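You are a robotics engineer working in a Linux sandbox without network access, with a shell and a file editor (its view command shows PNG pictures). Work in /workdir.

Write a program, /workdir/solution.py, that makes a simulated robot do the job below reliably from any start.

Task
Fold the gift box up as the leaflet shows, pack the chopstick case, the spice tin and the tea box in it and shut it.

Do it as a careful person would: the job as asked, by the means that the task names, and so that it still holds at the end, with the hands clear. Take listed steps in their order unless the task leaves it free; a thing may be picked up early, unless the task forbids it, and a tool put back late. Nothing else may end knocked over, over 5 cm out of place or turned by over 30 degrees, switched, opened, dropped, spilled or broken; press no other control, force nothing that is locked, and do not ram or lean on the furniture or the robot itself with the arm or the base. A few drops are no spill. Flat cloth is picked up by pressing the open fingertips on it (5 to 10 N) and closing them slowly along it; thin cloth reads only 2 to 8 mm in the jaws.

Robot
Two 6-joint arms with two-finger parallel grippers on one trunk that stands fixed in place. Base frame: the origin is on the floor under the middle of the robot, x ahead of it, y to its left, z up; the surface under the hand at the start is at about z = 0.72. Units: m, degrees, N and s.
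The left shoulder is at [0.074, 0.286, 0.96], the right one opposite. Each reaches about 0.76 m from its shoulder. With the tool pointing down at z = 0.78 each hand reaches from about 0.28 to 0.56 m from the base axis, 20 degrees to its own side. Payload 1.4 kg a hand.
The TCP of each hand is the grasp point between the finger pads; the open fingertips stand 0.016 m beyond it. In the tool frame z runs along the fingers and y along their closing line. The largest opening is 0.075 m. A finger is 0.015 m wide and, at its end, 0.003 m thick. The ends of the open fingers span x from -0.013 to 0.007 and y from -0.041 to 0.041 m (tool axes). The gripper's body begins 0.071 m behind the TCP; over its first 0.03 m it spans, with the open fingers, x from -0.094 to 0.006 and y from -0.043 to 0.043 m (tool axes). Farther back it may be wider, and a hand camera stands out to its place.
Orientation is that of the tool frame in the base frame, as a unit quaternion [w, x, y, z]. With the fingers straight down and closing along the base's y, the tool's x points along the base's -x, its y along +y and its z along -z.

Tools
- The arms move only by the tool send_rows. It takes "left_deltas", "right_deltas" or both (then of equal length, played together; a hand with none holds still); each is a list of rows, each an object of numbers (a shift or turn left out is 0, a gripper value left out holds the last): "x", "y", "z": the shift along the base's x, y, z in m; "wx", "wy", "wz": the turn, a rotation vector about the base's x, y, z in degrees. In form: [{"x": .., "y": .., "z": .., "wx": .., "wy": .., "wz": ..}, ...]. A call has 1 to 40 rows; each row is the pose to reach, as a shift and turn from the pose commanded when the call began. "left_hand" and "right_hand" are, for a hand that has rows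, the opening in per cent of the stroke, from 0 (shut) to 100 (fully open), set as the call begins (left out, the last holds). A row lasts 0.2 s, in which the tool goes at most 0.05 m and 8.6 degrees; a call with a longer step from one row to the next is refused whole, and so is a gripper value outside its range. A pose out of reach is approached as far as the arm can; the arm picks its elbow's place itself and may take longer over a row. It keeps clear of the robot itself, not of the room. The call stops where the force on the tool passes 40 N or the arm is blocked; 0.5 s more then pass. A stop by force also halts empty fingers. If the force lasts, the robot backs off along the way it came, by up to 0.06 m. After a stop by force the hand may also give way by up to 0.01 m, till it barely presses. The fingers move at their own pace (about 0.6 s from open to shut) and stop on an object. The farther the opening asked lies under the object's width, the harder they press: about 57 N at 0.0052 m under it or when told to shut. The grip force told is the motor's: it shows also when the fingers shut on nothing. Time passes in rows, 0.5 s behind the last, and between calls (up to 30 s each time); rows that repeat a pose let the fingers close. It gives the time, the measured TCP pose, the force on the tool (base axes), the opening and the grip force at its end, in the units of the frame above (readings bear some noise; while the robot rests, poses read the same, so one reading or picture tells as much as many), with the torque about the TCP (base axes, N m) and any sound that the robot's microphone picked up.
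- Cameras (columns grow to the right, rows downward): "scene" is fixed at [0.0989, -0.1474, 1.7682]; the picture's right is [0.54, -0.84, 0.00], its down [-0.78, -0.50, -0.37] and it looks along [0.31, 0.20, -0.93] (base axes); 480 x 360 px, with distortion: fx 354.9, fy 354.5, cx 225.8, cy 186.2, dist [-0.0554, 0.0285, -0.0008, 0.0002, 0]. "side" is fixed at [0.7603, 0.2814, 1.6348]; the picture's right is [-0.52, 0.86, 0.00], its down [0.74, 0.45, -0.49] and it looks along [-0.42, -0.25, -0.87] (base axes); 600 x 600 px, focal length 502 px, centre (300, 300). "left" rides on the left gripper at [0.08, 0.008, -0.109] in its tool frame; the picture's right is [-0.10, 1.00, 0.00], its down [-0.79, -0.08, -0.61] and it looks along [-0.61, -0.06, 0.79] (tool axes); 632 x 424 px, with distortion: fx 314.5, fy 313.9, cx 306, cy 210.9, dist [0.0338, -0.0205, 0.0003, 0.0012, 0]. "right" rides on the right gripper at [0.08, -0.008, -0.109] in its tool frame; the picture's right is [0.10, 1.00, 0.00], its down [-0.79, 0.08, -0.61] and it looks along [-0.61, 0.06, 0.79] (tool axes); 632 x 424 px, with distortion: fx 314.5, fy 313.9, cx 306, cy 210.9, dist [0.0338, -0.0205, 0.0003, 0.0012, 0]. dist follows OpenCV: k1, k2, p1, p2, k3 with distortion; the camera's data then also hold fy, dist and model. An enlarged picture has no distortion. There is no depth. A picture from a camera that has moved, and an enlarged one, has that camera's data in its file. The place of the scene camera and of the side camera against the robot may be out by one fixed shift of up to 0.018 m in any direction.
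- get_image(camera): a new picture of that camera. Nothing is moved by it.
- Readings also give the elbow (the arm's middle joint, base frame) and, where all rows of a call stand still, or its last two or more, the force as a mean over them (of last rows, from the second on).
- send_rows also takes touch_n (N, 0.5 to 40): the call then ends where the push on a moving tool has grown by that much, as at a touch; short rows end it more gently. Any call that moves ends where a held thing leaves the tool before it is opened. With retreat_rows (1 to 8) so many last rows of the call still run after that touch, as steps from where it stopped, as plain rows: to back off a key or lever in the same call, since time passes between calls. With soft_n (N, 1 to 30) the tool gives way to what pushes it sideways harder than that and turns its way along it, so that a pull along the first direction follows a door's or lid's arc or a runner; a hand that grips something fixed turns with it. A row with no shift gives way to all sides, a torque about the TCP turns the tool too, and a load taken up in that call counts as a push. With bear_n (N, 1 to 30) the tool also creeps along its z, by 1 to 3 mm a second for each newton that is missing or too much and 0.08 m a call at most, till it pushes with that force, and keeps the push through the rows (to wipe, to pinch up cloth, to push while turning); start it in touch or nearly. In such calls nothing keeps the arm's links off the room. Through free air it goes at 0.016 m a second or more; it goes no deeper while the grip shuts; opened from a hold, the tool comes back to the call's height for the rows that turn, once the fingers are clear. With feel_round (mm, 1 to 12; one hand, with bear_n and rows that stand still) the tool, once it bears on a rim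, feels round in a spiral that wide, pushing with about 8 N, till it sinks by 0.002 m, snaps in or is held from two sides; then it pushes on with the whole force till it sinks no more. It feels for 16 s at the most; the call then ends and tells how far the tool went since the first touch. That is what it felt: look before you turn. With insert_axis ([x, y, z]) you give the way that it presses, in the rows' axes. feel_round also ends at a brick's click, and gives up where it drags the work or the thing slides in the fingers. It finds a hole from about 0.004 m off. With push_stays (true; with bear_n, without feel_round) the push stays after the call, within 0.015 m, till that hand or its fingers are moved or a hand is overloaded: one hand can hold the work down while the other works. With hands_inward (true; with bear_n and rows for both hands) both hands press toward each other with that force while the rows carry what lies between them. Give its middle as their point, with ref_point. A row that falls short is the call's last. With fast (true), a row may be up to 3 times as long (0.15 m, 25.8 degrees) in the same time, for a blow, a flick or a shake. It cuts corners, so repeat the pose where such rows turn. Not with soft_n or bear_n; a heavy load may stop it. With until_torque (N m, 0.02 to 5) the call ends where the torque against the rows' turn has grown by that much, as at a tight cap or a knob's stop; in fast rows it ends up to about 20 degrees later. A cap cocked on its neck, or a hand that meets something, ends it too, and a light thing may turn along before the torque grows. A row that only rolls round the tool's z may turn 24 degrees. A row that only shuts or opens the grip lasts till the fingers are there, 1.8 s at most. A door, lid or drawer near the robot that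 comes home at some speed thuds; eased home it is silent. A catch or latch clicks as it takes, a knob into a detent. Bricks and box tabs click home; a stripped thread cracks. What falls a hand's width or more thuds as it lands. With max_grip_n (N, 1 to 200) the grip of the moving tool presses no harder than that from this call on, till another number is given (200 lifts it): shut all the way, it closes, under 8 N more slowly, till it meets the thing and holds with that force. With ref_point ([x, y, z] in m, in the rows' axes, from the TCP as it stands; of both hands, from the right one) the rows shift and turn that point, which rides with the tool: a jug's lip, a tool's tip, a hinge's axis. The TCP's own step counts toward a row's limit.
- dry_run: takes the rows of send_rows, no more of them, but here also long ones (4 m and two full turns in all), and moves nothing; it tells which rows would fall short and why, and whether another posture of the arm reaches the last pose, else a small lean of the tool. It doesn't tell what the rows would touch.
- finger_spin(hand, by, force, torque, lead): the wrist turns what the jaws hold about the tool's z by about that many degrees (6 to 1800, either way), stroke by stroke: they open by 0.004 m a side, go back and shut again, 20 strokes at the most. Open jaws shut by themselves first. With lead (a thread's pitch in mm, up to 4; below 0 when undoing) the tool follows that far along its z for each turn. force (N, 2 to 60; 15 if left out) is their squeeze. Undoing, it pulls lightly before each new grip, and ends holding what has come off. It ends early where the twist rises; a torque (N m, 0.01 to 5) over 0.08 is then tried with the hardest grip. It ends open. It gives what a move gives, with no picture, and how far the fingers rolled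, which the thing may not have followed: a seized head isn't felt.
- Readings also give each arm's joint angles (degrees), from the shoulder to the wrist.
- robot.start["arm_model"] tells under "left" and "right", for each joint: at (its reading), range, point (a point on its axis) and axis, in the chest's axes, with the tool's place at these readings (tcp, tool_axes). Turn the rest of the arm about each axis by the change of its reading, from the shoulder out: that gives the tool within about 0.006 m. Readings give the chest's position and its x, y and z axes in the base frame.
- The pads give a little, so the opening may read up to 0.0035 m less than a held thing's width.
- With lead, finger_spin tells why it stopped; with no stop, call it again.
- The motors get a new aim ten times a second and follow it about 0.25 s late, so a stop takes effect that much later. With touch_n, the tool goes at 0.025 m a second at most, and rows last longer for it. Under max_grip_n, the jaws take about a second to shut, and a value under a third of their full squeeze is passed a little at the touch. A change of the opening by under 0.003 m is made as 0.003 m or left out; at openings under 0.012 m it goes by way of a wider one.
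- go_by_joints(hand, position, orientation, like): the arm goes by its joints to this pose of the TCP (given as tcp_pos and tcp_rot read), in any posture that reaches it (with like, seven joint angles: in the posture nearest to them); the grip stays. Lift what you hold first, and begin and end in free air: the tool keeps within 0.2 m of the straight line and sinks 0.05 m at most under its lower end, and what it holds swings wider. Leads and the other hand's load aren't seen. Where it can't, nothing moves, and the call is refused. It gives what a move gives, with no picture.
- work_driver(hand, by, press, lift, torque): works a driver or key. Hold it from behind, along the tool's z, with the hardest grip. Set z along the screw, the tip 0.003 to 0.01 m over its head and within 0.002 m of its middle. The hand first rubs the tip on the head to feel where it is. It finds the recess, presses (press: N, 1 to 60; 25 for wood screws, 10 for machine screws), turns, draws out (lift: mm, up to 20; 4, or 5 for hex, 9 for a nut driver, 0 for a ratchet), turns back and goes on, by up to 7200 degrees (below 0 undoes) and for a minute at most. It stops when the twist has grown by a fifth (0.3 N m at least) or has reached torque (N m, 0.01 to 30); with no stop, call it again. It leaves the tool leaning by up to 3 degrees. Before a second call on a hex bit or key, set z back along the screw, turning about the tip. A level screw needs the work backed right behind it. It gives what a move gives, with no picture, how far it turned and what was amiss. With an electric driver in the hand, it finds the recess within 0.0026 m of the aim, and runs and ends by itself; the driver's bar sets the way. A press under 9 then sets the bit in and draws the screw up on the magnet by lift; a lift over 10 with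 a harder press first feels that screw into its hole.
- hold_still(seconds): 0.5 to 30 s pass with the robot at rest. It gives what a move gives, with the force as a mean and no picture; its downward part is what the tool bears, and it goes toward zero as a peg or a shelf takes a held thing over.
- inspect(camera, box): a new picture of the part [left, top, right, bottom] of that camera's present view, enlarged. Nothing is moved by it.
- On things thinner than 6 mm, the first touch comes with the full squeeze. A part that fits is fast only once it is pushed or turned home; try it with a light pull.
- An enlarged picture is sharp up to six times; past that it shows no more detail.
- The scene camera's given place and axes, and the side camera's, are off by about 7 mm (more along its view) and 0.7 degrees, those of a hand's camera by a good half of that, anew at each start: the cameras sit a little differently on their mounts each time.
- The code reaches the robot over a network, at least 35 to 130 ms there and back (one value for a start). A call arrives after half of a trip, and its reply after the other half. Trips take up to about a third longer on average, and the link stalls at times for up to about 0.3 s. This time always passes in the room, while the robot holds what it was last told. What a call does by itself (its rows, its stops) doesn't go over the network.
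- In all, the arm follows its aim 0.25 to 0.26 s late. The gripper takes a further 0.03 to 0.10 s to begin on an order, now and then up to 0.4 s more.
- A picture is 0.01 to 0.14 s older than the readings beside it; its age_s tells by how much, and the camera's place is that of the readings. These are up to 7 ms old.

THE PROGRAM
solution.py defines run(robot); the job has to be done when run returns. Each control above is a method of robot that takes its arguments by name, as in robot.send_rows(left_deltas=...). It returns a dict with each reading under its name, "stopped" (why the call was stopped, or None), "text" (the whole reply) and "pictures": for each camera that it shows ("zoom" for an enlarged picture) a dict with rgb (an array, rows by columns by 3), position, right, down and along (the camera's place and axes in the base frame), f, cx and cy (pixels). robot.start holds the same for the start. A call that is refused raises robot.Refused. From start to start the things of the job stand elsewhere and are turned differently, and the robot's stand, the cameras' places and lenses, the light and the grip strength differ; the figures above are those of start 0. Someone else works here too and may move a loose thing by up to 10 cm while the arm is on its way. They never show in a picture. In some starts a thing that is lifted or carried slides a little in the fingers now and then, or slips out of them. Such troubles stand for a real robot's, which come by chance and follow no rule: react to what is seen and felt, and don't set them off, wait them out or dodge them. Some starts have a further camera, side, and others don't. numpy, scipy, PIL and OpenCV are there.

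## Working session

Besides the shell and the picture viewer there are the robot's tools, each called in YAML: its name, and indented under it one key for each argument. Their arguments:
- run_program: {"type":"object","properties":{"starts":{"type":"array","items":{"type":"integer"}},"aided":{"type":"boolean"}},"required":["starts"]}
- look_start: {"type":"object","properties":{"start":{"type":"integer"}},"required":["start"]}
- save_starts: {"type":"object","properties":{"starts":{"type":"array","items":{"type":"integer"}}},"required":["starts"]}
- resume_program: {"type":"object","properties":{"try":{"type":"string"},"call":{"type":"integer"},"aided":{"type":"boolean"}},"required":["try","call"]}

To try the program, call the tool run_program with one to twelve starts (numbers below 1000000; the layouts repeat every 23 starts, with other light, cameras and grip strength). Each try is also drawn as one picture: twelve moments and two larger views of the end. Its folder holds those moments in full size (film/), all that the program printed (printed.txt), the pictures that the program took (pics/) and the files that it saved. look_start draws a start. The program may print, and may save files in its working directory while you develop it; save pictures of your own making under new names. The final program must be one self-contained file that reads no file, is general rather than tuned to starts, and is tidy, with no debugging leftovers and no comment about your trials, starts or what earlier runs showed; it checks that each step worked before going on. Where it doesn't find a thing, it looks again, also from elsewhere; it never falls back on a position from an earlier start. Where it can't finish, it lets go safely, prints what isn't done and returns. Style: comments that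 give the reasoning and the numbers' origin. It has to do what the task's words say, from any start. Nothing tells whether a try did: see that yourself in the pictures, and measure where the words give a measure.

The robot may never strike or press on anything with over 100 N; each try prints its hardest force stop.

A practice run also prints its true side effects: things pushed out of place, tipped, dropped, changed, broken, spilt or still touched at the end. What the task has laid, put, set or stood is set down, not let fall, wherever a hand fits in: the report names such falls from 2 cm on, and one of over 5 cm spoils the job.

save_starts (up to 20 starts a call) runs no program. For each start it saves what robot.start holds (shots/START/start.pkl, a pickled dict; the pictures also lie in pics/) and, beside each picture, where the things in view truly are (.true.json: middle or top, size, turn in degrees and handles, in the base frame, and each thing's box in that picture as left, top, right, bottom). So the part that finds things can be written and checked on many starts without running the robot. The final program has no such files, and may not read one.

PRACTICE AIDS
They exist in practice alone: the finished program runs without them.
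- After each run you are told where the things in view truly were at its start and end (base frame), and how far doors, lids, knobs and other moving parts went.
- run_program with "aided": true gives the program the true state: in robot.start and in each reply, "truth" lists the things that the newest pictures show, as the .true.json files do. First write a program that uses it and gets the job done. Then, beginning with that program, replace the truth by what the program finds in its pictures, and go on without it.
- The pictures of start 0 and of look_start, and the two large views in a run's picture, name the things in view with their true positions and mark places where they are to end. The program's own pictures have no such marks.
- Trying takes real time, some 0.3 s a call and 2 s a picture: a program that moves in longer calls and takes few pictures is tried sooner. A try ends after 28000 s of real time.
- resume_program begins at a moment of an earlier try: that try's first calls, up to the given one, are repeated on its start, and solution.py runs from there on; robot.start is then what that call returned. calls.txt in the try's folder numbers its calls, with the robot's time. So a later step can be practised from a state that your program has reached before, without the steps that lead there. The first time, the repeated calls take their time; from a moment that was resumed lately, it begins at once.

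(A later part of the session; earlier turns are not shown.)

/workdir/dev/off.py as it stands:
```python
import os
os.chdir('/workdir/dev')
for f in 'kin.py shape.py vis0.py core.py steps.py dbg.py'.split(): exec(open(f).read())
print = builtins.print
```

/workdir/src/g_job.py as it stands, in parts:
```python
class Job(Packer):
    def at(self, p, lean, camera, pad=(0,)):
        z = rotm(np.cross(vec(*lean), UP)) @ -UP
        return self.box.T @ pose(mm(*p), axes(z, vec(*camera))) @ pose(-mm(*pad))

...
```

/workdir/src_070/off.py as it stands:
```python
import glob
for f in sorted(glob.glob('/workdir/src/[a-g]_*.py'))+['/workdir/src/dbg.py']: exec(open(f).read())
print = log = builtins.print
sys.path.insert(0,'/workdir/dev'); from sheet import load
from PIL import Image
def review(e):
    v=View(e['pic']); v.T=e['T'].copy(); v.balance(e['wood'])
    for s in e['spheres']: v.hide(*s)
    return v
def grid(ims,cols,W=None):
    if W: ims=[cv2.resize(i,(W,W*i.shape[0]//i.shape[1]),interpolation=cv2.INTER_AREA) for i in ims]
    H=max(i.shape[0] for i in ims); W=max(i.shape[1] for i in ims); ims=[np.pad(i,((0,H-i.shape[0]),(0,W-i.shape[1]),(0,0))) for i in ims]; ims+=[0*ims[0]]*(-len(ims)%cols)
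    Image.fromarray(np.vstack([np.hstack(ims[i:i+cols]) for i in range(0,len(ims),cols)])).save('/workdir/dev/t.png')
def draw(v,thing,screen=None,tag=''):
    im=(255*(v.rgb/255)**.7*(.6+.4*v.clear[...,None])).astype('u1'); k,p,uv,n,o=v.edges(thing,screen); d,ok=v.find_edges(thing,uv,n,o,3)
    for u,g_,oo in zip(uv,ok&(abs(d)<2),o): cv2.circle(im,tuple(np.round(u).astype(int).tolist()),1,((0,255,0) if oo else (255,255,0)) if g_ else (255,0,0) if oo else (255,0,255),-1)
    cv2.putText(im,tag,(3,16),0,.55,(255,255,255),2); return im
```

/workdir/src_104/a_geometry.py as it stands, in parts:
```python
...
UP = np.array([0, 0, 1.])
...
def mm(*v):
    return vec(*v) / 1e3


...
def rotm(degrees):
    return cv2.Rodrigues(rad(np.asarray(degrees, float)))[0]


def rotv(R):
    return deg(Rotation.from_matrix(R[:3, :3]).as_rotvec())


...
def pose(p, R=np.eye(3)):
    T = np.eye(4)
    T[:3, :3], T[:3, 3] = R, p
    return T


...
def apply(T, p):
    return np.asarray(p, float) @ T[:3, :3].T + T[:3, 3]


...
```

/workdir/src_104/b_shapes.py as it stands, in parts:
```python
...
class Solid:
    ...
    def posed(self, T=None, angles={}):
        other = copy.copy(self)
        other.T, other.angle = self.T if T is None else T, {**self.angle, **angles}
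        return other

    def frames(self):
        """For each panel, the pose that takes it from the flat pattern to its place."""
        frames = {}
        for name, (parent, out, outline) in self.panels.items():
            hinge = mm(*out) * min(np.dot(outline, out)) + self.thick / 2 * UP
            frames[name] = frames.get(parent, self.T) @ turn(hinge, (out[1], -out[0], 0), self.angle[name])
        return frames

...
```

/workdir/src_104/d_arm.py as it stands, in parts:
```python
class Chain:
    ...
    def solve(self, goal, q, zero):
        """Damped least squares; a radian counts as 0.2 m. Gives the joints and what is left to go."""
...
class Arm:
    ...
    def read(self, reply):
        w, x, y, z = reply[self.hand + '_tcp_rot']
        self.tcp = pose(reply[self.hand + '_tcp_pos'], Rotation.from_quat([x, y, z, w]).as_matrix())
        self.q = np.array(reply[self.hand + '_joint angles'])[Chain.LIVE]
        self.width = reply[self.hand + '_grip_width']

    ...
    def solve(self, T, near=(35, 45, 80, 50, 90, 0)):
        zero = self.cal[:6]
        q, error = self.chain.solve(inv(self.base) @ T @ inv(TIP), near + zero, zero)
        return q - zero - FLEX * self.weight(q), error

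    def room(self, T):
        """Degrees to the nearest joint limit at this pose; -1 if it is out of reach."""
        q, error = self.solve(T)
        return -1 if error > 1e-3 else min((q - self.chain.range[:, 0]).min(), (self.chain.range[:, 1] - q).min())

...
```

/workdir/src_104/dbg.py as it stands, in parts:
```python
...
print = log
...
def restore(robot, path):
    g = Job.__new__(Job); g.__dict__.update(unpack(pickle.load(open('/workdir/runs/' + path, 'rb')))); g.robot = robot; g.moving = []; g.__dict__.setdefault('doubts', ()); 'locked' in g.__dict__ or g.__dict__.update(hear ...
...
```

run_program:
  starts: [59,48,37,55,68,85,100,101,102,103,104,105]
  aided: true

```text
start 59: the program ran to its end; ended at 1296 s after 597 calls; force stops 0; side effects: none; picture: runs/106_start59/film.png
truly, at the start (base frame, m): gift box middle [0.473, 0.07, 0.721], turned 106.0 degrees; chopstick case middle [0.357, 0.334, 0.728], turned -50.0 degrees; gift box inside top [0.469, 0.069, 0.722], turned 106.0 degrees; spice tin middle [0.283, -0.224, 0.729], turned -137.0 degrees; tea box middle [0.487, -0.273, 0.729], turned -11.0 degrees; gift box right back ear middle [0.359, 0.155, 0.721], turned to 0.0 degrees (shut 90.0, open 0.0); gift box right wall top middle [0.429, 0.219, 0.721], turned to 0.0 degrees (shut 90.0, open 0.0); gift box right inner wall middle [0.42, 0.251, 0.721], turned to 0.0 degrees (shut 90.0, open 0.0); gift box right outer wall middle [0.439, 0.187, 0.721], turned to -0.0 degrees (shut 90.0, open 0.0); gift box left lid wing middle [0.335, -0.08, 0.721], turned to 0.0 degrees (shut 90.0, open 0.0); gift box left back ear middle [0.423, -0.062, 0.721], turned to 0.0 degrees (shut 90.0, open 0.0); gift box right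 lid wing middle [0.276, 0.123, 0.721], turned to 0.0 degrees (shut 90.0, open 0.0); gift box right front ear middle [0.523, 0.203, 0.721], turned to -0.0 degrees (shut 90.0, open 0.0); gift box back wall middle [0.389, 0.046, 0.721], turned to -0.0 degrees (shut 90.0, open 0.0); gift box left inner wall middle [0.526, -0.11, 0.721], turned to 0.0 degrees (shut 90.0, open 0.0); gift box left wall top middle [0.516, -0.079, 0.721], turned to 0.0 degrees (shut 90.0, open 0.0)
truly, at the end (base frame, m): gift box middle [0.415, -0.002, 0.721], turned -84.0 degrees; chopstick case middle [0.423, -0.003, 0.748], turned -84.0 degrees; gift box inside top [0.419, -0.001, 0.722], turned -84.0 degrees; spice tin middle [0.417, 0.027, 0.731], turned -172.0 degrees; tea box middle [0.422, -0.035, 0.731], turned 6.0 degrees
truly, parts that move: gift box right back ear turns from 90 (shut) to 0 (open) degrees: 0 at the start, -4.9 to 158 on the way, 89.5 at the end; gift box right wall top turns from 90 (shut) to 0 (open) degrees: 0 at the start, 0 to 103.8 on the way, 88.1 at the end; gift box right inner wall turns from 90 (shut) to 0 (open) degrees: 0 at the start, 0 to 105.2 on the way, 92 at the end; gift box right outer wall turns from 90 (shut) to 0 (open) degrees: -0 at the start, -0 to 90.4 on the way, 89.6 at the end; gift box left lid wing turns from 90 (shut) to 0 (open) degrees: 0 at the start, 0 to 166.9 on the way, 92.2 at the end; gift box left back ear turns from 90 (shut) to 0 (open) degrees: 0 at the start, -4.9 to 156.4 on the way, 89.5 at the end; gift box right lid wing turns from 90 (shut) to 0 (open) degrees: 0 at the start, 0 to 171.8 on the way, 94.5 at the end; gift box right front ear turns from 90 (shut) to 0 (open) degrees: -0 at the start, -16.6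 to 167.3 on the way, 89.5 at the end

start 48: the program ran to its end; ended at 1145 s after 490 calls; force stops 0; side effects: none; picture: runs/106_start48/film.png
truly, at the start (base frame, m): gift box middle [0.433, -0.024, 0.721], turned -174.0 degrees; chopstick case middle [0.48, 0.209, 0.728], turned 40.0 degrees; gift box inside top [0.433, -0.028, 0.722], turned -174.0 degrees; spice tin middle [0.451, -0.385, 0.729], turned -95.0 degrees; tea box middle [0.365, -0.458, 0.729], turned 43.0 degrees; gift box right lid wing middle [0.348, -0.209, 0.721], turned to 0.0 degrees (shut 90.0, open 0.0); gift box right back ear middle [0.33, -0.122, 0.721], turned to 0.0 degrees (shut 90.0, open 0.0); gift box lid middle [0.453, -0.196, 0.721], turned to -0.0 degrees (shut 90.0, open 0.0); gift box tuck flap middle [0.462, -0.278, 0.721], turned to -0.0 degrees (shut 90.0, open 0.0); gift box back wall middle [0.443, -0.111, 0.721], turned to -0.0 degrees (shut 90.0, open 0.0); gift box right outer wall middle [0.312, -0.038, 0.721], turned to -0.0 degrees (shut 90.0, open 0.0); gift box right wall top middle [0.279, -0.042, 0.721], turned to 0.0 degrees (shut 90.0, open 0.0); gift box right inner wall middle [0.246, -0.045, 0.721], turned to 0.0 degrees (shut 90.0, open 0.0); gift box left lid wing middle [0.558, -0.185, 0.721], turned to 0.0 degrees (shut 90.0, open 0.0); gift box left back ear middle [0.555, -0.096, 0.721], turned to 0.0 degrees (shut 90.0, open 0.0); gift box right front ear middle [0.311, 0.048, 0.721], turned to -0.0 degrees (shut 90.0, open 0.0)
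truly, at the end (base frame, m): gift box middle [0.398, -0.001, 0.721], turned -93.0 degrees; chopstick case middle [0.407, -0.001, 0.748], turned -93.0 degrees; gift box inside top [0.402, -0.001, 0.722], turned -93.0 degrees; spice tin middle [0.401, 0.029, 0.731], turned -3.0 degrees; tea box middle [0.396, -0.035, 0.731], turned -3.0 degrees
truly, parts that move: gift box right lid wing turns from 90 (shut) to 0 (open) degrees: 0 at the start, 0 to 172 on the way, 95.9 at the end; gift box right back ear turns from 90 (shut) to 0 (open) degrees: 0 at the start, -3.5 to 159.4 on the way, 89.5 at the end; gift box lid turns from 90 (shut) to 0 (open) degrees: -0 at the start, -21.7 to 91.5 on the way, 91.5 at the end; gift box tuck flap turns from 90 (shut) to 0 (open) degrees: -0 at the start, -0 to 114.5 on the way, 88.1 at the end; gift box back wall turns from 90 (shut) to 0 (open) degrees: -0 at the start, -0 to 140.5 on the way, 90.7 at the end; gift box right outer wall turns from 90 (shut) to 0 (open) degrees: -0 at the start, -0 to 90.4 on the way, 89.6 at the end; gift box right wall top turns from 90 (shut) to 0 (open) degrees: 0 at the start, 0 to 103.6 on the way, 87.5 at the end; gift box right inner wall turns from 90 (shut) to 0 (open) degrees: 0 at the start, 0 to 105.9 on the way, 92.5 at the end

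start 37: the program ran to its end; ended at 1208 s after 509 calls; force stops 0; side effects: none; picture: runs/106_start37/film.png
truly, at the start (base frame, m): gift box middle [0.49, 0.027, 0.721], turned 40.0 degrees; chopstick case middle [0.591, 0.422, 0.728], turned 3.0 degrees; gift box inside top [0.487, 0.03, 0.722], turned 40.0 degrees; spice tin middle [0.582, -0.237, 0.729], turned -108.0 degrees; tea box middle [0.685, -0.31, 0.729], turned 72.0 degrees; gift box left lid wing middle [0.296, 0.092, 0.721], turned to 0.0 degrees (shut 90.0, open 0.0); gift box lid middle [0.378, 0.159, 0.721], turned to -0.0 degrees (shut 90.0, open 0.0); gift box tuck flap middle [0.325, 0.222, 0.721], turned to -0.0 degrees (shut 90.0, open 0.0); gift box left back ear middle [0.348, 0.019, 0.721], turned to 0.0 degrees (shut 90.0, open 0.0); gift box back wall middle [0.433, 0.094, 0.721], turned to -0.0 degrees (shut 90.0, open 0.0); gift box right lid wing middle [0.458, 0.228, 0.721], turned to 0.0 degrees (shut 90.0, open 0.0); gift box left outer wall middle [0.396, -0.052, 0.721], turned to -0.0 degrees (shut 90.0, open 0.0); gift box left wall top middle [0.371, -0.073, 0.721], turned to -0.0 degrees (shut 90.0, open 0.0); gift box right back ear middle [0.521, 0.165, 0.721], turned to 0.0 degrees (shut 90.0, open 0.0); gift box left inner wall middle [0.346, -0.094, 0.721], turned to -0.0 degrees (shut 90.0, open 0.0); gift box right outer wall middle [0.583, 0.105, 0.721], turned to -0.0 degrees (shut 90.0, open 0.0)
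truly, at the end (base frame, m): gift box middle [0.405, -0.002, 0.721], turned -86.0 degrees; chopstick case middle [0.415, -0.003, 0.748], turned -85.0 degrees; gift box inside top [0.409, -0.002, 0.722], turned -86.0 degrees; spice tin middle [0.409, 0.027, 0.731], turned -176.0 degrees; tea box middle [0.415, -0.034, 0.731], turned 4.0 degrees
truly, parts that move: gift box left lid wing turns from 90 (shut) to 0 (open) degrees: 0 at the start, 0 to 172 on the way, 95.2 at the end; gift box lid turns from 90 (shut) to 0 (open) degrees: -0 at the start, -25.2 to 91.5 on the way, 91.5 at the end; gift box tuck flap turns from 90 (shut) to 0 (open) degrees: -0 at the start, -0 to 122.6 on the way, 88.1 at the end; gift box left back ear turns from 90 (shut) to 0 (open) degrees: 0 at the start, -6.6 to 157.6 on the way, 89.5 at the end; gift box back wall turns from 90 (shut) to 0 (open) degrees: -0 at the start, -0 to 143.6 on the way, 90.7 at the end; gift box right lid wing turns from 90 (shut) to 0 (open) degrees: 0 at the start, -4.7 to 167.9 on the way, 93 at the end; gift box left outer wall turns from 90 (shut) to 0 (open) degrees: -0 at the start, -0.2 to 90.4 on the way, 89.6 at the end; gift box left wall top turns from 90 (shut) to 0 (open) degrees: -0 at the start, -0 to 103.8 on the way, 88.7 at the end

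start 55: the program ran to its end; ended at 1137 s after 510 calls; force stops 0; side effects: none; picture: runs/106_start55/film.png
truly, at the start (base frame, m): gift box middle [0.379, 0.047, 0.721], turned -126.0 degrees; chopstick case middle [0.343, 0.406, 0.728], turned 27.0 degrees; gift box inside top [0.382, 0.045, 0.722], turned -126.0 degrees; spice tin middle [0.344, -0.327, 0.729], turned -81.0 degrees; tea box middle [0.45, -0.306, 0.729], turned 99.0 degrees; gift box right inner wall middle [0.268, -0.105, 0.721], turned to 0.0 degrees (shut 90.0, open 0.0); gift box front wall middle [0.309, 0.098, 0.721], turned to 0.0 degrees (shut 90.0, open 0.0); gift box right wall top middle [0.287, -0.078, 0.721], turned to 0.0 degrees (shut 90.0, open 0.0); gift box left front ear middle [0.377, 0.189, 0.721], turned to -0.0 degrees (shut 90.0, open 0.0); gift box right outer wall middle [0.307, -0.052, 0.721], turned to -0.0 degrees (shut 90.0, open 0.0); gift box right back ear middle [0.381, -0.095, 0.721], turned to 0.0 degrees (shut 90.0, open 0.0); gift box left outer wall middle [0.451, 0.146, 0.721], turned to -0.0 degrees (shut 90.0, open 0.0); gift box right front ear middle [0.243, 0.006, 0.721], turned to -0.0 degrees (shut 90.0, open 0.0); gift box right lid wing middle [0.457, -0.141, 0.721], turned to 0.0 degrees (shut 90.0, open 0.0); gift box left wall top middle [0.471, 0.172, 0.721], turned to 0.0 degrees (shut 90.0, open 0.0); gift box left inner wall middle [0.49, 0.199, 0.721], turned to 0.0 degrees (shut 90.0, open 0.0)
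truly, at the end (base frame, m): gift box middle [0.408, 0.004, 0.721], turned -97.0 degrees; chopstick case middle [0.416, 0.005, 0.748], turned -98.0 degrees; gift box inside top [0.412, 0.003, 0.722], turned -97.0 degrees; spice tin middle [0.415, 0.033, 0.731], turned -8.0 degrees; tea box middle [0.406, -0.027, 0.731], turned 173.0 degrees
truly, parts that move: gift box right inner wall turns from 90 (shut) to 0 (open) degrees: 0 at the start, 0 to 108.6 on the way, 91.8 at the end; gift box front wall turns from 90 (shut) to 0 (open) degrees: 0 at the start, 0 to 147 on the way, 89.4 at the end; gift box right wall top turns from 90 (shut) to 0 (open) degrees: 0 at the start, 0 to 103.8 on the way, 88.2 at the end; gift box left front ear turns from 90 (shut) to 0 (open) degrees: -0 at the start, -12.8 to 167.9 on the way, 89.5 at the end; gift box right outer wall turns from 90 (shut) to 0 (open) degrees: -0 at the start, -0 to 90.4 on the way, 89.6 at the end; gift box right back ear turns from 90 (shut) to 0 (open) degrees: 0 at the start, -3.6 to 158.4 on the way, 89.5 at the end; gift box left outer wall turns from 90 (shut) to 0 (open) degrees: -0 at the start, -0 to 90.4 on the way, 89.6 at the end; gift box right front ear turns from 90 (shut) to 0 (open) degrees: -0 at the start, -12.8 to 167.2 on the way, 89.5 at the end

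start 68: the program ran to its end; ended at 1071 s after 492 calls; force stops 0; side effects: none; picture: runs/106_start68/film.png
truly, at the start (base frame, m): gift box middle [0.404, 0.079, 0.721], turned 179.0 degrees; chopstick case middle [0.383, 0.356, 0.728], turned 117.0 degrees; gift box inside top [0.404, 0.075, 0.722], turned 179.0 degrees; spice tin middle [0.348, -0.297, 0.729], turned 100.0 degrees; tea box middle [0.525, -0.253, 0.729], turned 178.0 degrees; gift box right lid wing middle [0.296, -0.094, 0.721], turned to 0.0 degrees (shut 90.0, open 0.0); gift box right back ear middle [0.29, -0.005, 0.721], turned to 0.0 degrees (shut 90.0, open 0.0); gift box lid middle [0.402, -0.094, 0.721], turned to -0.0 degrees (shut 90.0, open 0.0); gift box right front ear middle [0.292, 0.166, 0.721], turned to -0.0 degrees (shut 90.0, open 0.0); gift box right outer wall middle [0.282, 0.08, 0.721], turned to -0.0 degrees (shut 90.0, open 0.0); gift box back wall middle [0.403, -0.008, 0.721], turned to -0.0 degrees (shut 90.0, open 0.0); gift box tuck flap middle [0.401, -0.177, 0.721], turned to -0.0 degrees (shut 90.0, open 0.0); gift box right wall top middle [0.249, 0.081, 0.721], turned to -0.0 degrees (shut 90.0, open 0.0); gift box front wall middle [0.405, 0.165, 0.721], turned to 0.0 degrees (shut 90.0, open 0.0); gift box right inner wall middle [0.216, 0.081, 0.721], turned to -0.0 degrees (shut 90.0, open 0.0); gift box left lid wing middle [0.507, -0.097, 0.721], turned to 0.0 degrees (shut 90.0, open 0.0)
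truly, at the end (base frame, m): gift box middle [0.412, 0.004, 0.721], turned -88.0 degrees; chopstick case middle [0.423, 0.005, 0.748], turned 98.0 degrees; gift box inside top [0.416, 0.004, 0.722], turned -88.0 degrees; spice tin middle [0.408, 0.034, 0.731], turned -178.0 degrees; tea box middle [0.406, -0.027, 0.731], turned -172.0 degrees
truly, parts that move: gift box right lid wing turns from 90 (shut) to 0 (open) degrees: 0 at the start, 0 to 170.8 on the way, 94 at the end; gift box right back ear turns from 90 (shut) to 0 (open) degrees: 0 at the start, -7.3 to 160.1 on the way, 89.5 at the end; gift box lid turns from 90 (shut) to 0 (open) degrees: -0 at the start, -26.9 to 9.7 on the way, -9.9 at the end; gift box right front ear turns from 90 (shut) to 0 (open) degrees: -0 at the start, -14.5 to 166.2 on the way, 89.5 at the end; gift box right outer wall turns from 90 (shut) to 0 (open) degrees: -0 at the start, -0 to 90.4 on the way, 89.6 at the end; gift box back wall turns from 90 (shut) to 0 (open) degrees: -0 at the start, -0 to 144 on the way, 89 at the end; gift box tuck flap turns from 90 (shut) to 0 (open) degrees: -0 at the start, -0 to 101.3 on the way, 59.5 at the end; gift box right wall top turns from 90 (shut) to 0 (open) degrees: -0 at the start, -0 to 103.9 on the way, 87.7 at the end

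start 85: the program ran to its end; ended at 1107 s after 493 calls; force stops 0; side effects: none; picture: runs/106_start85/film.png
truly, at the start (base frame, m): gift box middle [0.444, -0.075, 0.721], turned 44.0 degrees; chopstick case middle [0.449, 0.325, 0.728], turned -9.0 degrees; gift box inside top [0.441, -0.072, 0.722], turned 44.0 degrees; spice tin middle [0.435, -0.403, 0.729], turned -22.0 degrees; tea box middle [0.526, -0.336, 0.729], turned -86.0 degrees; gift box lid middle [0.325, 0.05, 0.721], turned to -0.0 degrees (shut 90.0, open 0.0); gift box tuck flap middle [0.268, 0.11, 0.721], turned to -0.0 degrees (shut 90.0, open 0.0); gift box right lid wing middle [0.401, 0.124, 0.721], turned to 0.0 degrees (shut 90.0, open 0.0); gift box left front ear middle [0.421, -0.215, 0.721], turned to -0.0 degrees (shut 90.0, open 0.0); gift box back wall middle [0.384, -0.012, 0.721], turned to -0.0 degrees (shut 90.0, open 0.0); gift box left lid wing middle [0.248, -0.022, 0.721], turned to 0.0 degrees (shut 90.0, open 0.0); gift box left inner wall middle [0.308, -0.205, 0.721], turned to 0.0 degrees (shut 90.0, open 0.0); gift box left wall top middle [0.332, -0.182, 0.721], turned to 0.0 degrees (shut 90.0, open 0.0); gift box right back ear middle [0.467, 0.065, 0.721], turned to 0.0 degrees (shut 90.0, open 0.0); gift box left outer wall middle [0.356, -0.159, 0.721], turned to -0.0 degrees (shut 90.0, open 0.0); gift box left back ear middle [0.303, -0.091, 0.721], turned to 0.0 degrees (shut 90.0, open 0.0)
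truly, at the end (base frame, m): gift box middle [0.405, -0.004, 0.721], turned -100.0 degrees; chopstick case middle [0.414, -0.007, 0.748], turned -100.0 degrees; spice tin middle [0.41, 0.028, 0.731], turned -10.0 degrees; tea box middle [0.397, -0.036, 0.731], turned -10.0 degrees
truly, parts that move: gift box lid turns from 90 (shut) to 0 (open) degrees: -0 at the start, -23.9 to 91.5 on the way, 91.5 at the end; gift box tuck flap turns from 90 (shut) to 0 (open) degrees: -0 at the start, -0 to 122.9 on the way, 88.1 at the end; gift box right lid wing turns from 90 (shut) to 0 (open) degrees: 0 at the start, -5.1 to 166.1 on the way, 91.7 at the end; gift box left front ear turns from 90 (shut) to 0 (open) degrees: -0 at the start, -20.3 to 167.8 on the way, 89.5 at the end; gift box back wall turns from 90 (shut) to 0 (open) degrees: -0 at the start, -0 to 140.9 on the way, 90.7 at the end; gift box left lid wing turns from 90 (shut) to 0 (open) degrees: 0 at the start, 0 to 167.1 on the way, 92.4 at the end; gift box left inner wall turns from 90 (shut) to 0 (open) degrees: 0 at the start, 0 to 108.6 on the way, 89.1 at the end; gift box left wall top turns from 90 (shut) to 0 (open) degrees: 0 at the start, 0 to 103.6 on the way, 91 at the end

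start 100: the program ran to its end; ended at 1245 s after 534 calls; force stops 0; side effects: none; picture: runs/106_start100/film.png
truly, at the start (base frame, m): gift box middle [0.478, 0.076, 0.721], turned -72.0 degrees; chopstick case middle [0.542, 0.48, 0.728], turned -37.0 degrees; gift box inside top [0.482, 0.078, 0.722], turned -72.0 degrees; spice tin middle [0.408, -0.256, 0.729], turned -64.0 degrees; tea box middle [0.666, -0.179, 0.729], turned 104.0 degrees; gift box left front ear middle [0.363, 0.159, 0.721], turned to -0.0 degrees (shut 90.0, open 0.0); gift box right front ear middle [0.431, -0.057, 0.721], turned to -0.0 degrees (shut 90.0, open 0.0); gift box left wall top middle [0.431, 0.225, 0.721], turned to 0.0 degrees (shut 90.0, open 0.0); gift box left inner wall middle [0.421, 0.256, 0.721], turned to 0.0 degrees (shut 90.0, open 0.0); gift box left outer wall middle [0.441, 0.193, 0.721], turned to -0.0 degrees (shut 90.0, open 0.0); gift box right inner wall middle [0.535, -0.103, 0.721], turned to 0.0 degrees (shut 90.0, open 0.0); gift box right wall top middle [0.525, -0.072, 0.721], turned to 0.0 degrees (shut 90.0, open 0.0); gift box right outer wall middle [0.515, -0.04, 0.721], turned to -0.0 degrees (shut 90.0, open 0.0); gift box front wall middle [0.395, 0.05, 0.721], turned to 0.0 degrees (shut 90.0, open 0.0); gift box left back ear middle [0.525, 0.21, 0.721], turned to 0.0 degrees (shut 90.0, open 0.0); gift box back wall middle [0.561, 0.103, 0.721], turned to -0.0 degrees (shut 90.0, open 0.0)
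truly, at the end (base frame, m): gift box middle [0.415, -0.004, 0.721], turned -94.0 degrees; chopstick case middle [0.422, -0.005, 0.748], turned -95.0 degrees; spice tin middle [0.419, 0.025, 0.731], turned -4.0 degrees; tea box middle [0.415, -0.036, 0.731], turned 176.0 degrees
truly, parts that move: gift box left front ear turns from 90 (shut) to 0 (open) degrees: -0 at the start, -19.5 to 167.9 on the way, 89.5 at the end; gift box right front ear turns from 90 (shut) to 0 (open) degrees: -0 at the start, -19.5 to 167.2 on the way, 89.5 at the end; gift box left wall top turns from 90 (shut) to 0 (open) degrees: 0 at the start, 0 to 103.7 on the way, 88.3 at the end; gift box left inner wall turns from 90 (shut) to 0 (open) degrees: 0 at the start, 0 to 104 on the way, 91.8 at the end; gift box left outer wall turns from 90 (shut) to 0 (open) degrees: -0 at the start, -1.2 to 90.4 on the way, 89.6 at the end; gift box right inner wall turns from 90 (shut) to 0 (open) degrees: 0 at the start, 0 to 109.1 on the way, 92.9 at the end; gift box right wall top turns from 90 (shut) to 0 (open) degrees: 0 at the start, -0.1 to 103.7 on the way, 87.1 at the end; gift box right outer wall turns from 90 (shut) to 0 (open) degrees: -0 at the start, -0 to 90.4 on the way, 89.6 at the end

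start 101: the program ran to its end; ended at 1178 s after 512 calls; force stops 0; side effects: none; picture: runs/106_start101/film.png
truly, at the start (base frame, m): gift box middle [0.379, 0.047, 0.721], turned -126.0 degrees; chopstick case middle [0.343, 0.406, 0.728], turned 27.0 degrees; gift box inside top [0.382, 0.045, 0.722], turned -126.0 degrees; spice tin middle [0.344, -0.327, 0.729], turned -81.0 degrees; tea box middle [0.45, -0.306, 0.729], turned 99.0 degrees; gift box right inner wall middle [0.268, -0.105, 0.721], turned to 0.0 degrees (shut 90.0, open 0.0); gift box right wall top middle [0.287, -0.078, 0.721], turned to 0.0 degrees (shut 90.0, open 0.0); gift box right outer wall middle [0.307, -0.052, 0.721], turned to -0.0 degrees (shut 90.0, open 0.0); gift box right back ear middle [0.381, -0.095, 0.721], turned to 0.0 degrees (shut 90.0, open 0.0); gift box front wall middle [0.309, 0.098, 0.721], turned to 0.0 degrees (shut 90.0, open 0.0); gift box right front ear middle [0.243, 0.006, 0.721], turned to -0.0 degrees (shut 90.0, open 0.0); gift box right lid wing middle [0.457, -0.141, 0.721], turned to 0.0 degrees (shut 90.0, open 0.0); gift box back wall middle [0.449, -0.004, 0.721], turned to -0.0 degrees (shut 90.0, open 0.0); gift box left front ear middle [0.377, 0.189, 0.721], turned to -0.0 degrees (shut 90.0, open 0.0); gift box lid middle [0.519, -0.055, 0.721], turned to -0.0 degrees (shut 90.0, open 0.0); gift box left outer wall middle [0.451, 0.146, 0.721], turned to -0.0 degrees (shut 90.0, open 0.0)
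truly, at the end (base frame, m): gift box middle [0.413, -0.004, 0.721], turned -84.0 degrees; chopstick case middle [0.421, -0.002, 0.748], turned -85.0 degrees; gift box inside top [0.417, -0.004, 0.722], turned -84.0 degrees
truly, parts that move: gift box right inner wall turns from 90 (shut) to 0 (open) degrees: 0 at the start, 0 to 107.6 on the way, 92.8 at the end; gift box right wall top turns from 90 (shut) to 0 (open) degrees: 0 at the start, 0 to 103.8 on the way, 87.2 at the end; gift box right outer wall turns from 90 (shut) to 0 (open) degrees: -0 at the start, -0 to 90.4 on the way, 89.6 at the end; gift box right back ear turns from 90 (shut) to 0 (open) degrees: 0 at the start, -5 to 159.3 on the way, 89.5 at the end; gift box front wall turns from 90 (shut) to 0 (open) degrees: 0 at the start, 0 to 147.2 on the way, 89.4 at the end; gift box right front ear turns from 90 (shut) to 0 (open) degrees: -0 at the start, -13 to 166.7 on the way, 89.5 at the end; gift box right lid wing turns from 90 (shut) to 0 (open) degrees: 0 at the start, 0 to 167.9 on the way, 92.5 at the end; gift box back wall turns from 90 (shut) to 0 (open) degrees: -0 at the start, -0 to 141.7 on the way, 90.7 at the end

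start 102: the program ran to its end; ended at 1168 s after 528 calls; force stops 0; side effects: none; picture: runs/106_start102/film.png
truly, at the start (base frame, m): gift box middle [0.474, -0.096, 0.721], turned 132.0 degrees; chopstick case middle [0.57, 0.223, 0.728], turned 109.0 degrees; gift box inside top [0.471, -0.098, 0.722], turned 132.0 degrees; spice tin middle [0.398, -0.384, 0.729], turned -124.0 degrees; tea box middle [0.522, -0.33, 0.729], turned -179.0 degrees; gift box right inner wall middle [0.347, 0.043, 0.721], turned to 0.0 degrees (shut 90.0, open 0.0); gift box right wall top middle [0.369, 0.019, 0.721], turned to 0.0 degrees (shut 90.0, open 0.0); gift box right outer wall middle [0.391, -0.006, 0.721], turned to -0.0 degrees (shut 90.0, open 0.0); gift box right back ear middle [0.334, -0.07, 0.721], turned to 0.0 degrees (shut 90.0, open 0.0); gift box tuck flap middle [0.285, -0.268, 0.721], turned to -0.0 degrees (shut 90.0, open 0.0); gift box lid middle [0.346, -0.212, 0.721], turned to -0.0 degrees (shut 90.0, open 0.0); gift box right lid wing middle [0.274, -0.135, 0.721], turned to 0.0 degrees (shut 90.0, open 0.0); gift box right front ear middle [0.46, 0.046, 0.721], turned to -0.0 degrees (shut 90.0, open 0.0); gift box left lid wing middle [0.417, -0.291, 0.721], turned to 0.0 degrees (shut 90.0, open 0.0); gift box back wall middle [0.41, -0.154, 0.721], turned to -0.0 degrees (shut 90.0, open 0.0); gift box left back ear middle [0.487, -0.237, 0.721], turned to 0.0 degrees (shut 90.0, open 0.0)
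truly, at the end (base frame, m): gift box middle [0.42, -0.001, 0.721], turned -86.0 degrees; chopstick case middle [0.431, -0.003, 0.748], turned 93.0 degrees; gift box inside top [0.424, -0.001, 0.722], turned -86.0 degrees; spice tin middle [0.42, 0.028, 0.731], turned -176.0 degrees; tea box middle [0.423, -0.034, 0.731], turned -176.0 degrees
truly, parts that move: gift box right inner wall turns from 90 (shut) to 0 (open) degrees: 0 at the start, 0 to 105.6 on the way, 90.8 at the end; gift box right wall top turns from 90 (shut) to 0 (open) degrees: 0 at the start, 0 to 103.8 on the way, 89.2 at the end; gift box right outer wall turns from 90 (shut) to 0 (open) degrees: -0 at the start, -0 to 90.4 on the way, 89.6 at the end; gift box right back ear turns from 90 (shut) to 0 (open) degrees: 0 at the start, -6.8 to 162.4 on the way, 89.5 at the end; gift box tuck flap turns from 90 (shut) to 0 (open) degrees: -0 at the start, -0 to 123.3 on the way, 88.1 at the end; gift box lid turns from 90 (shut) to 0 (open) degrees: -0 at the start, -27 to 91.5 on the way, 91.5 at the end; gift box right lid wing turns from 90 (shut) to 0 (open) degrees: 0 at the start, 0 to 171.6 on the way, 95 at the end; gift box right front ear turns from 90 (shut) to 0 (open) degrees: -0 at the start, -14.5 to 166.6 on the way, 89.5 at the end

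start 103: the program ran to its end; ended at 1158 s after 514 calls; force stops 0; side effects: none; picture: runs/106_start103/film.png
truly, at the start (base frame, m): gift box middle [0.335, -0.051, 0.721], turned -114.0 degrees; chopstick case middle [0.411, 0.206, 0.728], turned 32.0 degrees; gift box inside top [0.339, -0.053, 0.722], turned -114.0 degrees; spice tin middle [0.272, -0.389, 0.729], turned 155.0 degrees; tea box middle [0.513, -0.355, 0.729], turned -96.0 degrees; gift box front wall middle [0.256, -0.016, 0.721], turned to 0.0 degrees (shut 90.0, open 0.0); gift box left front ear middle [0.303, 0.087, 0.721], turned to -0.0 degrees (shut 90.0, open 0.0); gift box right lid wing middle [0.451, -0.219, 0.721], turned to 0.0 degrees (shut 90.0, open 0.0); gift box left outer wall middle [0.385, 0.06, 0.721], turned to -0.0 degrees (shut 90.0, open 0.0); gift box right back ear middle [0.367, -0.19, 0.721], turned to 0.0 degrees (shut 90.0, open 0.0); gift box left wall top middle [0.398, 0.09, 0.721], turned to 0.0 degrees (shut 90.0, open 0.0); gift box right inner wall middle [0.258, -0.223, 0.721], turned to 0.0 degrees (shut 90.0, open 0.0); gift box right front ear middle [0.211, -0.12, 0.721], turned to -0.0 degrees (shut 90.0, open 0.0); gift box right wall top middle [0.272, -0.193, 0.721], turned to 0.0 degrees (shut 90.0, open 0.0); gift box left inner wall middle [0.412, 0.12, 0.721], turned to 0.0 degrees (shut 90.0, open 0.0); gift box right outer wall middle [0.285, -0.163, 0.721], turned to -0.0 degrees (shut 90.0, open 0.0)
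truly, at the end (base frame, m): gift box middle [0.411, -0.005, 0.721], turned -94.0 degrees; chopstick case middle [0.417, -0.004, 0.748], turned -94.0 degrees; gift box inside top [0.415, -0.005, 0.722], turned -94.0 degrees; spice tin middle [0.418, 0.024, 0.731], turned 176.0 degrees; tea box middle [0.41, -0.035, 0.731], turned -4.0 degrees
truly, parts that move: gift box front wall turns from 90 (shut) to 0 (open) degrees: 0 at the start, 0 to 147.2 on the way, 89.4 at the end; gift box left front ear turns from 90 (shut) to 0 (open) degrees: -0 at the start, -13.2 to 167.3 on the way, 89.5 at the end; gift box right lid wing turns from 90 (shut) to 0 (open) degrees: 0 at the start, 0 to 165.8 on the way, 91.8 at the end; gift box left outer wall turns from 90 (shut) to 0 (open) degrees: -0 at the start, -0 to 90.4 on the way, 89.6 at the end; gift box right back ear turns from 90 (shut) to 0 (open) degrees: 0 at the start, -3.2 to 160.2 on the way, 89.5 at the end; gift box left wall top turns from 90 (shut) to 0 (open) degrees: 0 at the start, 0 to 103.7 on the way, 87.5 at the end; gift box right inner wall turns from 90 (shut) to 0 (open) degrees: 0 at the start, 0 to 104.9 on the way, 91.5 at the end; gift box right front ear turns from 90 (shut) to 0 (open) degrees: -0 at the start, -13.2 to 166.4 on the way, 89.5 at the end

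start 104: the program ran to its end; ended at 1273 s after 556 calls; force stops 1, the hardest at 40 N; side effects: none; picture: runs/106_start104/film.png
truly, at the start (base frame, m): gift box middle [0.37, -0.077, 0.721], turned -56.0 degrees; chopstick case middle [0.542, 0.229, 0.728], turned 83.0 degrees; gift box inside top [0.374, -0.075, 0.722], turned -56.0 degrees; spice tin middle [0.322, -0.391, 0.729], turned -104.0 degrees; tea box middle [0.43, -0.335, 0.729], turned -4.0 degrees; gift box left outer wall middle [0.302, 0.024, 0.721], turned to -0.0 degrees (shut 90.0, open 0.0); gift box left wall top middle [0.283, 0.052, 0.721], turned to 0.0 degrees (shut 90.0, open 0.0); gift box left front ear middle [0.236, -0.031, 0.721], turned to -0.0 degrees (shut 90.0, open 0.0); gift box right front ear middle [0.363, -0.219, 0.721], turned to -0.0 degrees (shut 90.0, open 0.0); gift box left inner wall middle [0.265, 0.079, 0.721], turned to 0.0 degrees (shut 90.0, open 0.0); gift box left back ear middle [0.377, 0.065, 0.721], turned to 0.0 degrees (shut 90.0, open 0.0); gift box front wall middle [0.299, -0.126, 0.721], turned to 0.0 degrees (shut 90.0, open 0.0); gift box right outer wall middle [0.439, -0.178, 0.721], turned to -0.0 degrees (shut 90.0, open 0.0); gift box right wall top middle [0.457, -0.206, 0.721], turned to 0.0 degrees (shut 90.0, open 0.0); gift box right inner wall middle [0.476, -0.233, 0.721], turned to 0.0 degrees (shut 90.0, open 0.0); gift box back wall middle [0.442, -0.028, 0.721], turned to -0.0 degrees (shut 90.0, open 0.0)
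truly, at the end (base frame, m): gift box middle [0.425, 0.0, 0.721], turned -91.0 degrees; chopstick case middle [0.434, 0.001, 0.748], turned 88.0 degrees; gift box inside top [0.429, 0.0, 0.722], turned -91.0 degrees; spice tin middle [0.429, 0.031, 0.731], turned -1.0 degrees; tea box middle [0.426, -0.03, 0.731], turned -1.0 degrees
truly, parts that move: gift box left outer wall turns from 90 (shut) to 0 (open) degrees: -0 at the start, -0 to 90.4 on the way, 89.6 at the end; gift box left wall top turns from 90 (shut) to 0 (open) degrees: 0 at the start, 0 to 103.7 on the way, 88.6 at the end; gift box left front ear turns from 90 (shut) to 0 (open) degrees: -0 at the start, -18.6 to 166.7 on the way, 89.5 at the end; gift box right front ear turns from 90 (shut) to 0 (open) degrees: -0 at the start, -18.6 to 164.7 on the way, 89.5 at the end; gift box left inner wall turns from 90 (shut) to 0 (open) degrees: 0 at the start, 0 to 102.9 on the way, 91.5 at the end; gift box left back ear turns from 90 (shut) to 0 (open) degrees: 0 at the start, -4.2 to 157.2 on the way, 89.5 at the end; gift box front wall turns from 90 (shut) to 0 (open) degrees: 0 at the start, 0 to 148.9 on the way, 89.8 at the end; gift box right outer wall turns from 90 (shut) to 0 (open) degrees: -0 at the start, -0 to 90.4 on the way, 89.6 at the end

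start 105: the program ran to its end; ended at 1166 s after 540 calls; force stops 0; side effects: none; picture: runs/106_start105/film.png
truly, at the start (base frame, m): gift box middle [0.473, 0.07, 0.721], turned 106.0 degrees; chopstick case middle [0.357, 0.334, 0.728], turned -50.0 degrees; gift box inside top [0.469, 0.069, 0.722], turned 106.0 degrees; spice tin middle [0.283, -0.224, 0.729], turned -137.0 degrees; tea box middle [0.487, -0.273, 0.729], turned -11.0 degrees; gift box right lid wing middle [0.276, 0.123, 0.721], turned to 0.0 degrees (shut 90.0, open 0.0); gift box left lid wing middle [0.335, -0.08, 0.721], turned to 0.0 degrees (shut 90.0, open 0.0); gift box right back ear middle [0.359, 0.155, 0.721], turned to 0.0 degrees (shut 90.0, open 0.0); gift box lid middle [0.307, 0.022, 0.721], turned to -0.0 degrees (shut 90.0, open 0.0); gift box back wall middle [0.389, 0.046, 0.721], turned to -0.0 degrees (shut 90.0, open 0.0); gift box left back ear middle [0.423, -0.062, 0.721], turned to 0.0 degrees (shut 90.0, open 0.0); gift box right outer wall middle [0.439, 0.187, 0.721], turned to -0.0 degrees (shut 90.0, open 0.0); gift box tuck flap middle [0.227, -0.001, 0.721], turned to -0.0 degrees (shut 90.0, open 0.0); gift box right wall top middle [0.429, 0.219, 0.721], turned to 0.0 degrees (shut 90.0, open 0.0); gift box right inner wall middle [0.42, 0.251, 0.721], turned to 0.0 degrees (shut 90.0, open 0.0); gift box left wall top middle [0.516, -0.079, 0.721], turned to 0.0 degrees (shut 90.0, open 0.0)
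truly, at the end (base frame, m): gift box middle [0.414, 0.001, 0.721], turned -90.0 degrees; chopstick case middle [0.423, 0.002, 0.748], turned -90.0 degrees; gift box inside top [0.418, 0.001, 0.722], turned -90.0 degrees; spice tin middle [0.418, 0.031, 0.731], turned 180.0 degrees; tea box middle [0.418, -0.029, 0.731], turned 0.0 degrees
truly, parts that move: gift box right lid wing turns from 90 (shut) to 0 (open) degrees: 0 at the start, 0 to 171.4 on the way, 94.3 at the end; gift box left lid wing turns from 90 (shut) to 0 (open) degrees: 0 at the start, -5.1 to 153.7 on the way, 88.2 at the end; gift box right back ear turns from 90 (shut) to 0 (open) degrees: 0 at the start, -4.9 to 159.4 on the way, 89.5 at the end; gift box lid turns from 90 (shut) to 0 (open) degrees: -0 at the start, -24.4 to 91.5 on the way, 91.5 at the end; gift box back wall turns from 90 (shut) to 0 (open) degrees: -0 at the start, -0 to 141.6 on the way, 90.7 at the end; gift box left back ear turns from 90 (shut) to 0 (open) degrees: 0 at the start, -4.9 to 154.9 on the way, 89.5 at the end; gift box right outer wall turns from 90 (shut) to 0 (open) degrees: -0 at the start, -0 to 90.4 on the way, 89.6 at the end; gift box tuck flap turns from 90 (shut) to 0 (open) degrees: -0 at the start, -0 to 118.3 on the way, 88.1 at the end
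```

```bash
cd /workdir; src/s; grep -h tight runs/106_*/out.txt | awk '{print $2, $3}' | sed 's/\[//' | sort -k1,1 -k2,2n | awk '{if($1!=p){printf "\n%s:", $1; p=$1; n=0}; if(n++<6) printf " %s", $2}'; echo; for s in runs/106_*; do tail -2 $s/out.txt | head -1; done; cat > src/he <<'E'
#!/usr/bin/env python3
# hinge estimate errors in a run
import glob,re,sys,collections
n=sys.argv[1] if sys.argv[1:] else sorted(glob.glob('/workdir/runs/*'))[-1].split('/')[-1][:3]
for f in sorted(glob.glob('/workdir/runs/%s_*/out.txt'%n)):
    seen=set(); o=[]
    for l in open(f):
        if ' locate ' in l:
            for k,a,b in re.findall(r'(\w+) (-?\d+)/(-?\d+)',l):
                if abs(int(a)-int(b))>9 and (k,int(b)//8) not in seen: seen.add((k,int(b)//8)); o.append('%s %s %s/%s'%(l.split()[0],k,a,b))
    print(f.split('start')[1][:-8],*o,sep='; ')
E
chmod +x src/he; src/he
```

```text
37: cal=45 edges=130 walls=159 ears=247 side=286 sides=320 pack=414 wings=470 tuck=489 shut=509 
48: cal=45 edges=141 walls=170 ears=259 side=298 sides=332 pack=392 wings=450 tuck=470 shut=490 
55: cal=43 edges=158 walls=187 ears=277 side=318 sides=353 pack=412 wings=470 tuck=490 shut=510 
59: cal=39 <edges: the spice tin has been moved> edges=248 walls=277 ears=366 side=405 sides=439 pack=499 wings=557 tuck=577 shut=597 
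68: cal=41 edges=148 walls=177 ears=267 side=307 <side: the box has been moved> sides=350 pack=410 wings=468 tuck=488 <shut: the right hand cannot reach> <shut: the right hand cannot reach> <shut: the right hand cannot reach> <shut: the right hand cannot reach> <shut: the right hand cannot reach> <[('run', 1602), ('<module>', 1), ('attempt', 1052)] Failed('five tries have failed')> 
85: cal=45 edges=141 walls=170 ears=260 side=300 sides=335 pack=395 wings=453 tuck=473 shut=493 
100: cal=44 edges=156 walls=185 ears=273 side=313 <side: the box has been moved> sides=355 pack=423 wings=494 tuck=514 shut=534 
101: cal=45 edges=160 walls=189 ears=279 side=319 sides=354 pack=414 wings=472 tuck=492 shut=512 
102: cal=46 edges=177 walls=206 ears=296 side=335 sides=370 pack=430 wings=488 tuck=508 shut=528 
103: cal=45 edges=149 walls=178 ears=267 side=306 sides=340 pack=416 wings=474 tuck=494 shut=514 
104: cal=45 edges=141 walls=170 <!247 stopped in row 2 (left hand): the force on the tool passed its limit at 40 N (the readings are from after the stop); the commanded pose is now t <ears: stopped in row 2 (left hand): the force on the tool passed its limit at 40 N (the readings are from after the stop); the commanded pose is now  ears=279 side=327 sides=361 pack=420 <wing: the left lid wing is folded by only 82 degrees> wings=506 tuck=525 <shut: the box is not where and as it should be> <shut: the box is not where and as it should be> <shut: the box is not where and as it should be> <shut: the box is not where and as it should be> <shut: the box is not where and as it should be> <[('run', 1602), ('<module>', 1), ('attempt', 1052)] Failed('five tries have failed')> 
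105: cal=45 edges=178 walls=207 ears=297 side=337 sides=371 <pack: the tea box has been moved> pack=442 wings=500 tuck=520 shut=540 

#534 locate 239 0.56 err [1.8 0.2 0. ] lid 89 tf 90 llw 94 rlw 91
#512 locate 304 0.72 err [-0. -0.4 -0.5] lid 89 tf 90 llw 80 rlw 95
#528 locate 226 0.57 err [-0.5 0.6 -0.9] lid 90 tf 90 llw 94 rlw 72
#514 locate 267 0.67 err [-0.2 -0.4 -0.2] lid 88 tf 90 llw 80 rlw 93
shut: the box is not where and as it should be
#540 locate 338 0.69 err [0.2 0.3 -0.2] lid 89 tf 90 llw 80 rlw 97
#509 locate 310 0.79 err [-0.4 1.1 0. ] lid 88 tf 90 llw 95 rlw 98
#490 locate 261 0.75 err [-0.4 1.1 -0.7] lid 89 tf 90 llw 80 rlw 99
#510 locate 463 0.91 err [-0. -0.7 0.2] lid 89 tf 88 llw 86 rlw 80
#597 locate 302 0.70 err [0.3 0.6 -0.5] lid 91 tf 90 llw 80 rlw 96
shut: the right hand cannot reach
#493 locate 369 0.75 err [-0.3 -1. 0.5] lid 90 tf 90 llw 95 rlw 89
100; #247 lfe 95/84; #275 lfe 95/78
101; #253 lfe 92/78; #365 lid -19/-9
102; #270 lfe 94/81; #298 rfe 104/92
103; #241 lfe 93/82
104; #268 lfe 94/82; #281 lfe 94/78
105; #278 lfe 95/84
37; #221 lfe 95/83
48; #233 lfe 93/80
55; #251 lfe 95/82
59; #340 lfe 96/83
68; #241 lfe 94/81
85; #262 rfe 104/93
```

```bash
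cd /workdir; cp -r src src_106; R=106 S=104 FROM='CHECKPOINT tuck' src/l | head -5; R=106 S=104 FROM='^#23' TO='CHECKPOINT ears' W=200 src/l; for d in runs/106_*; do sed -n '/CHECKPOINT pack/,/CHECKPOINT wings/p' $d/out.txt | grep -E "pinch" | sed -E 's/^#[0-9]+ pinch//; s/ \[[-0-9 ]*\] / /g' | tr '\n' '|'; echo ${d#*start}; done
cat > src/t16.py <<'E'
exec(open('/workdir/src/off.py').read())
for st in (68,104,37):
    g=restore(None,'106_start%d/cp_tuck.pkl'%st); self=g; a=g.arm[1]
    def touch(panel, r, lid, tuck, pitch, pad, force):
        R = rotm(pitch * self.box.T[:3, 0]) @ self.at((0,), (-35,), (1,))[:3, :3]
        p = apply(self.box.posed(angles={'lid': lid, 'tuck flap': tuck}).frames()[panel], mm(0, 227.6 + r))
        return pose(p, R) @ pose(-mm(2, pad)), -force * UP
    def face(lid, tuck, width, force): return touch('tuck flap', 36, lid, tuck, max(lid - 33, 0), width / 2 + 1, force)
    lid,tuck=g.box.angle['lid'],g.box.angle['tuck flap']; print(st,((g.box.T-g.stand)[:2,3]*1e3).round(),rotv(g.box.T)[2].round(),round(lid),round(tuck),a.cal[:6])
    for m in ((lid,tuck-25,56,0),(lid,tuck,56,0),(lid+4,112,56,0),(30,115,38,0),(65,115,38,0)):
        T=face(*m)[0]; print('  ',int(a.room(T)),a.solve(T)[0].round(),(T[:3,3]*1e3).round())
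E
python3 src/t16.py
```

```text
== 106_start104
CHECKPOINT tuck 525 t=1185 00:50:29
#527 locate 488 0.77 err [0.1 0.7 0.2]
shut: the box is not where and as it should be
#531 locate 133 0.54 err [-0. -0.9 0.1]
== 106_start104
#230 locate 313 0.93 err [0.7 0.1 -0. ]
#234 locate 315 0.92 err [0.6 -0.1 -0.2] lfe 94/86
#236 half L [-34 23 -1] e[1 -4 -5] w54 R [103 42 36] e[4 2 -2]
#237 ear L [-34 24 -1] e[1 -4 -5] w54 R [57 49 19] e[0 -1 -2]
#241 locate 281 0.89 err [0.7 -0.3 0.1] lfe 94/86
#243 round L [-37 -19 -1] e[-1 -7 -5] w54 R [71 -50 38] e[-4 2 4] w42
!247 stopped in row 2 (left hand): the force on the tool passed its limit at 40 N (the readings are from after the stop); the commanded pose is now the mea
#248 STOP L [-36 -11 6] e[-1 1 2] w54 R [58 -53 34] e[3 5 2] w11 | bw=66 fw=78 lfe=86 rfe=165 | box 420 1 -90
ears: stopped in row 2 (left hand): the force on the tool passed its limit at 40 N (the readings are from after the stop); the commanded pose is now the measured one
#266 locate 733 0.84 err [0.3 -0.5 0.2] rfe 94 rbe 92
#268 locate 325 0.89 err [0.4 -0.4 -0.3] lfe 94/82
#279 locate 741 0.85 err [0.2 -0.3 0.2] rfe 92 rbe 91
CHECKPOINT ears 279 t=654 00:38:07
 L e[0 -2 -4] w1 R e[1 0 -1] w11| L e[-1 -1 -1] w11 R e[4 1 -8] w1|100
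 L e[-2 4 -3] w1 R e[2 4 -2] w11| L e[-1 1 0] w11 R e[1 3 -6] w1|101
 L e[-3 1 -6] w1 R e[-1 0 0] w11| L e[-2 1 -1] w11 R e[1 3 -4] w1|102
 L e[-2 1 -3] w1 R e[2 1 -2] w11| L e[-2 -1 -1] w11 R e[2 2 -5] w1|103
 L e[-1 -2 -8] R e[0 -2 0] w11| L e[-15 8 -6] w11 R e[7 8 -7]| L e[-16 8 -4] w12 R e[6 8 -4] w1|104
 L e[-1 3 -2] w2 R e[4 4 -2] w11| L e[-15 10 -2] w11 R e[6 8 -7] w1|105
 L e[-2 4 -4] w1 R e[2 4 -3] w11| L e[-1 0 -2] w10 R e[4 3 -8] w1|37
 L e[-2 2 -3] w1 R e[0 3 -1] w11| L e[-2 2 -1] w12 R e[1 3 -3] w1|48
 L e[0 2 -3] R e[2 1 -2] w12| L e[-17 9 -3] w11 R e[5 9 -5] w1|55
 L e[-2 -1 -6] w1 R e[0 1 -1] w11| L e[0 0 0] w11 R e[0 0 -2] w1|59
 L e[-2 4 -3] w1 R e[4 6 -2] w11| L e[-3 6 -1] w11 R e[2 4 -4] w1|68
 L e[-1 0 -2] w1 R e[1 -1 -3] w11| L e[-2 0 -2] w11 R e[1 1 -3] w1|85
68 [13.  3.] -88.0 -10 58 [-0.1  0.2  0.2 -4.2 -0.2 -1.9]
   -1 [ 27.  64.  18.  84.  58. -58.] [491.  25. 925.]
   11 [ 28.  58.  32.  77.  59. -58.] [478.  25. 916.]
   26 [ 29.  50.  55.  62.  59. -57.] [462.  24. 884.]
   45 [ 32.  37.  85.  42.  60. -53.] [400.  22. 850.]
   45 [ 43.  25. 130. -16.  81. -54.] [373.  21. 805.]
104 [12.  1.] -90.0 -7 54 [ 0.1  0.4 -0.2  1.3 -0.4  0. ]
   18 [ 27.  54.  37.  70.  59. -57.] [498.  -4. 926.]
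   25 [ 28.  48.  49.  62.  59. -56.] [485.  -4. 918.]
   37 [ 29.  43.  66.  50.  59. -55.] [469.  -4. 882.]
   54 [ 33.  33.  90.  34.  61. -51.] [413.  -3. 850.]
   43 [ 44.  23. 132. -22.  84. -52.] [386.  -3. 805.]
37 [ 3. -4.] -90.0 -8 55 [-0.1  1.2 -0.4  1.7  0.2 -0.5]
   23 [ 28.  48.  47.  65.  59. -57.] [489.  -7. 926.]
   29 [ 29.  44.  57.  59.  59. -56.] [475.  -7. 918.]
   40 [ 30.  40.  71.  48.  59. -55.] [459.  -7. 883.]
   56 [ 34.  30.  95.  31.  60. -51.] [400.  -7. 850.]
   39 [ 46.  21. 136. -25.  84. -52.] [373.  -8. 805.]
```

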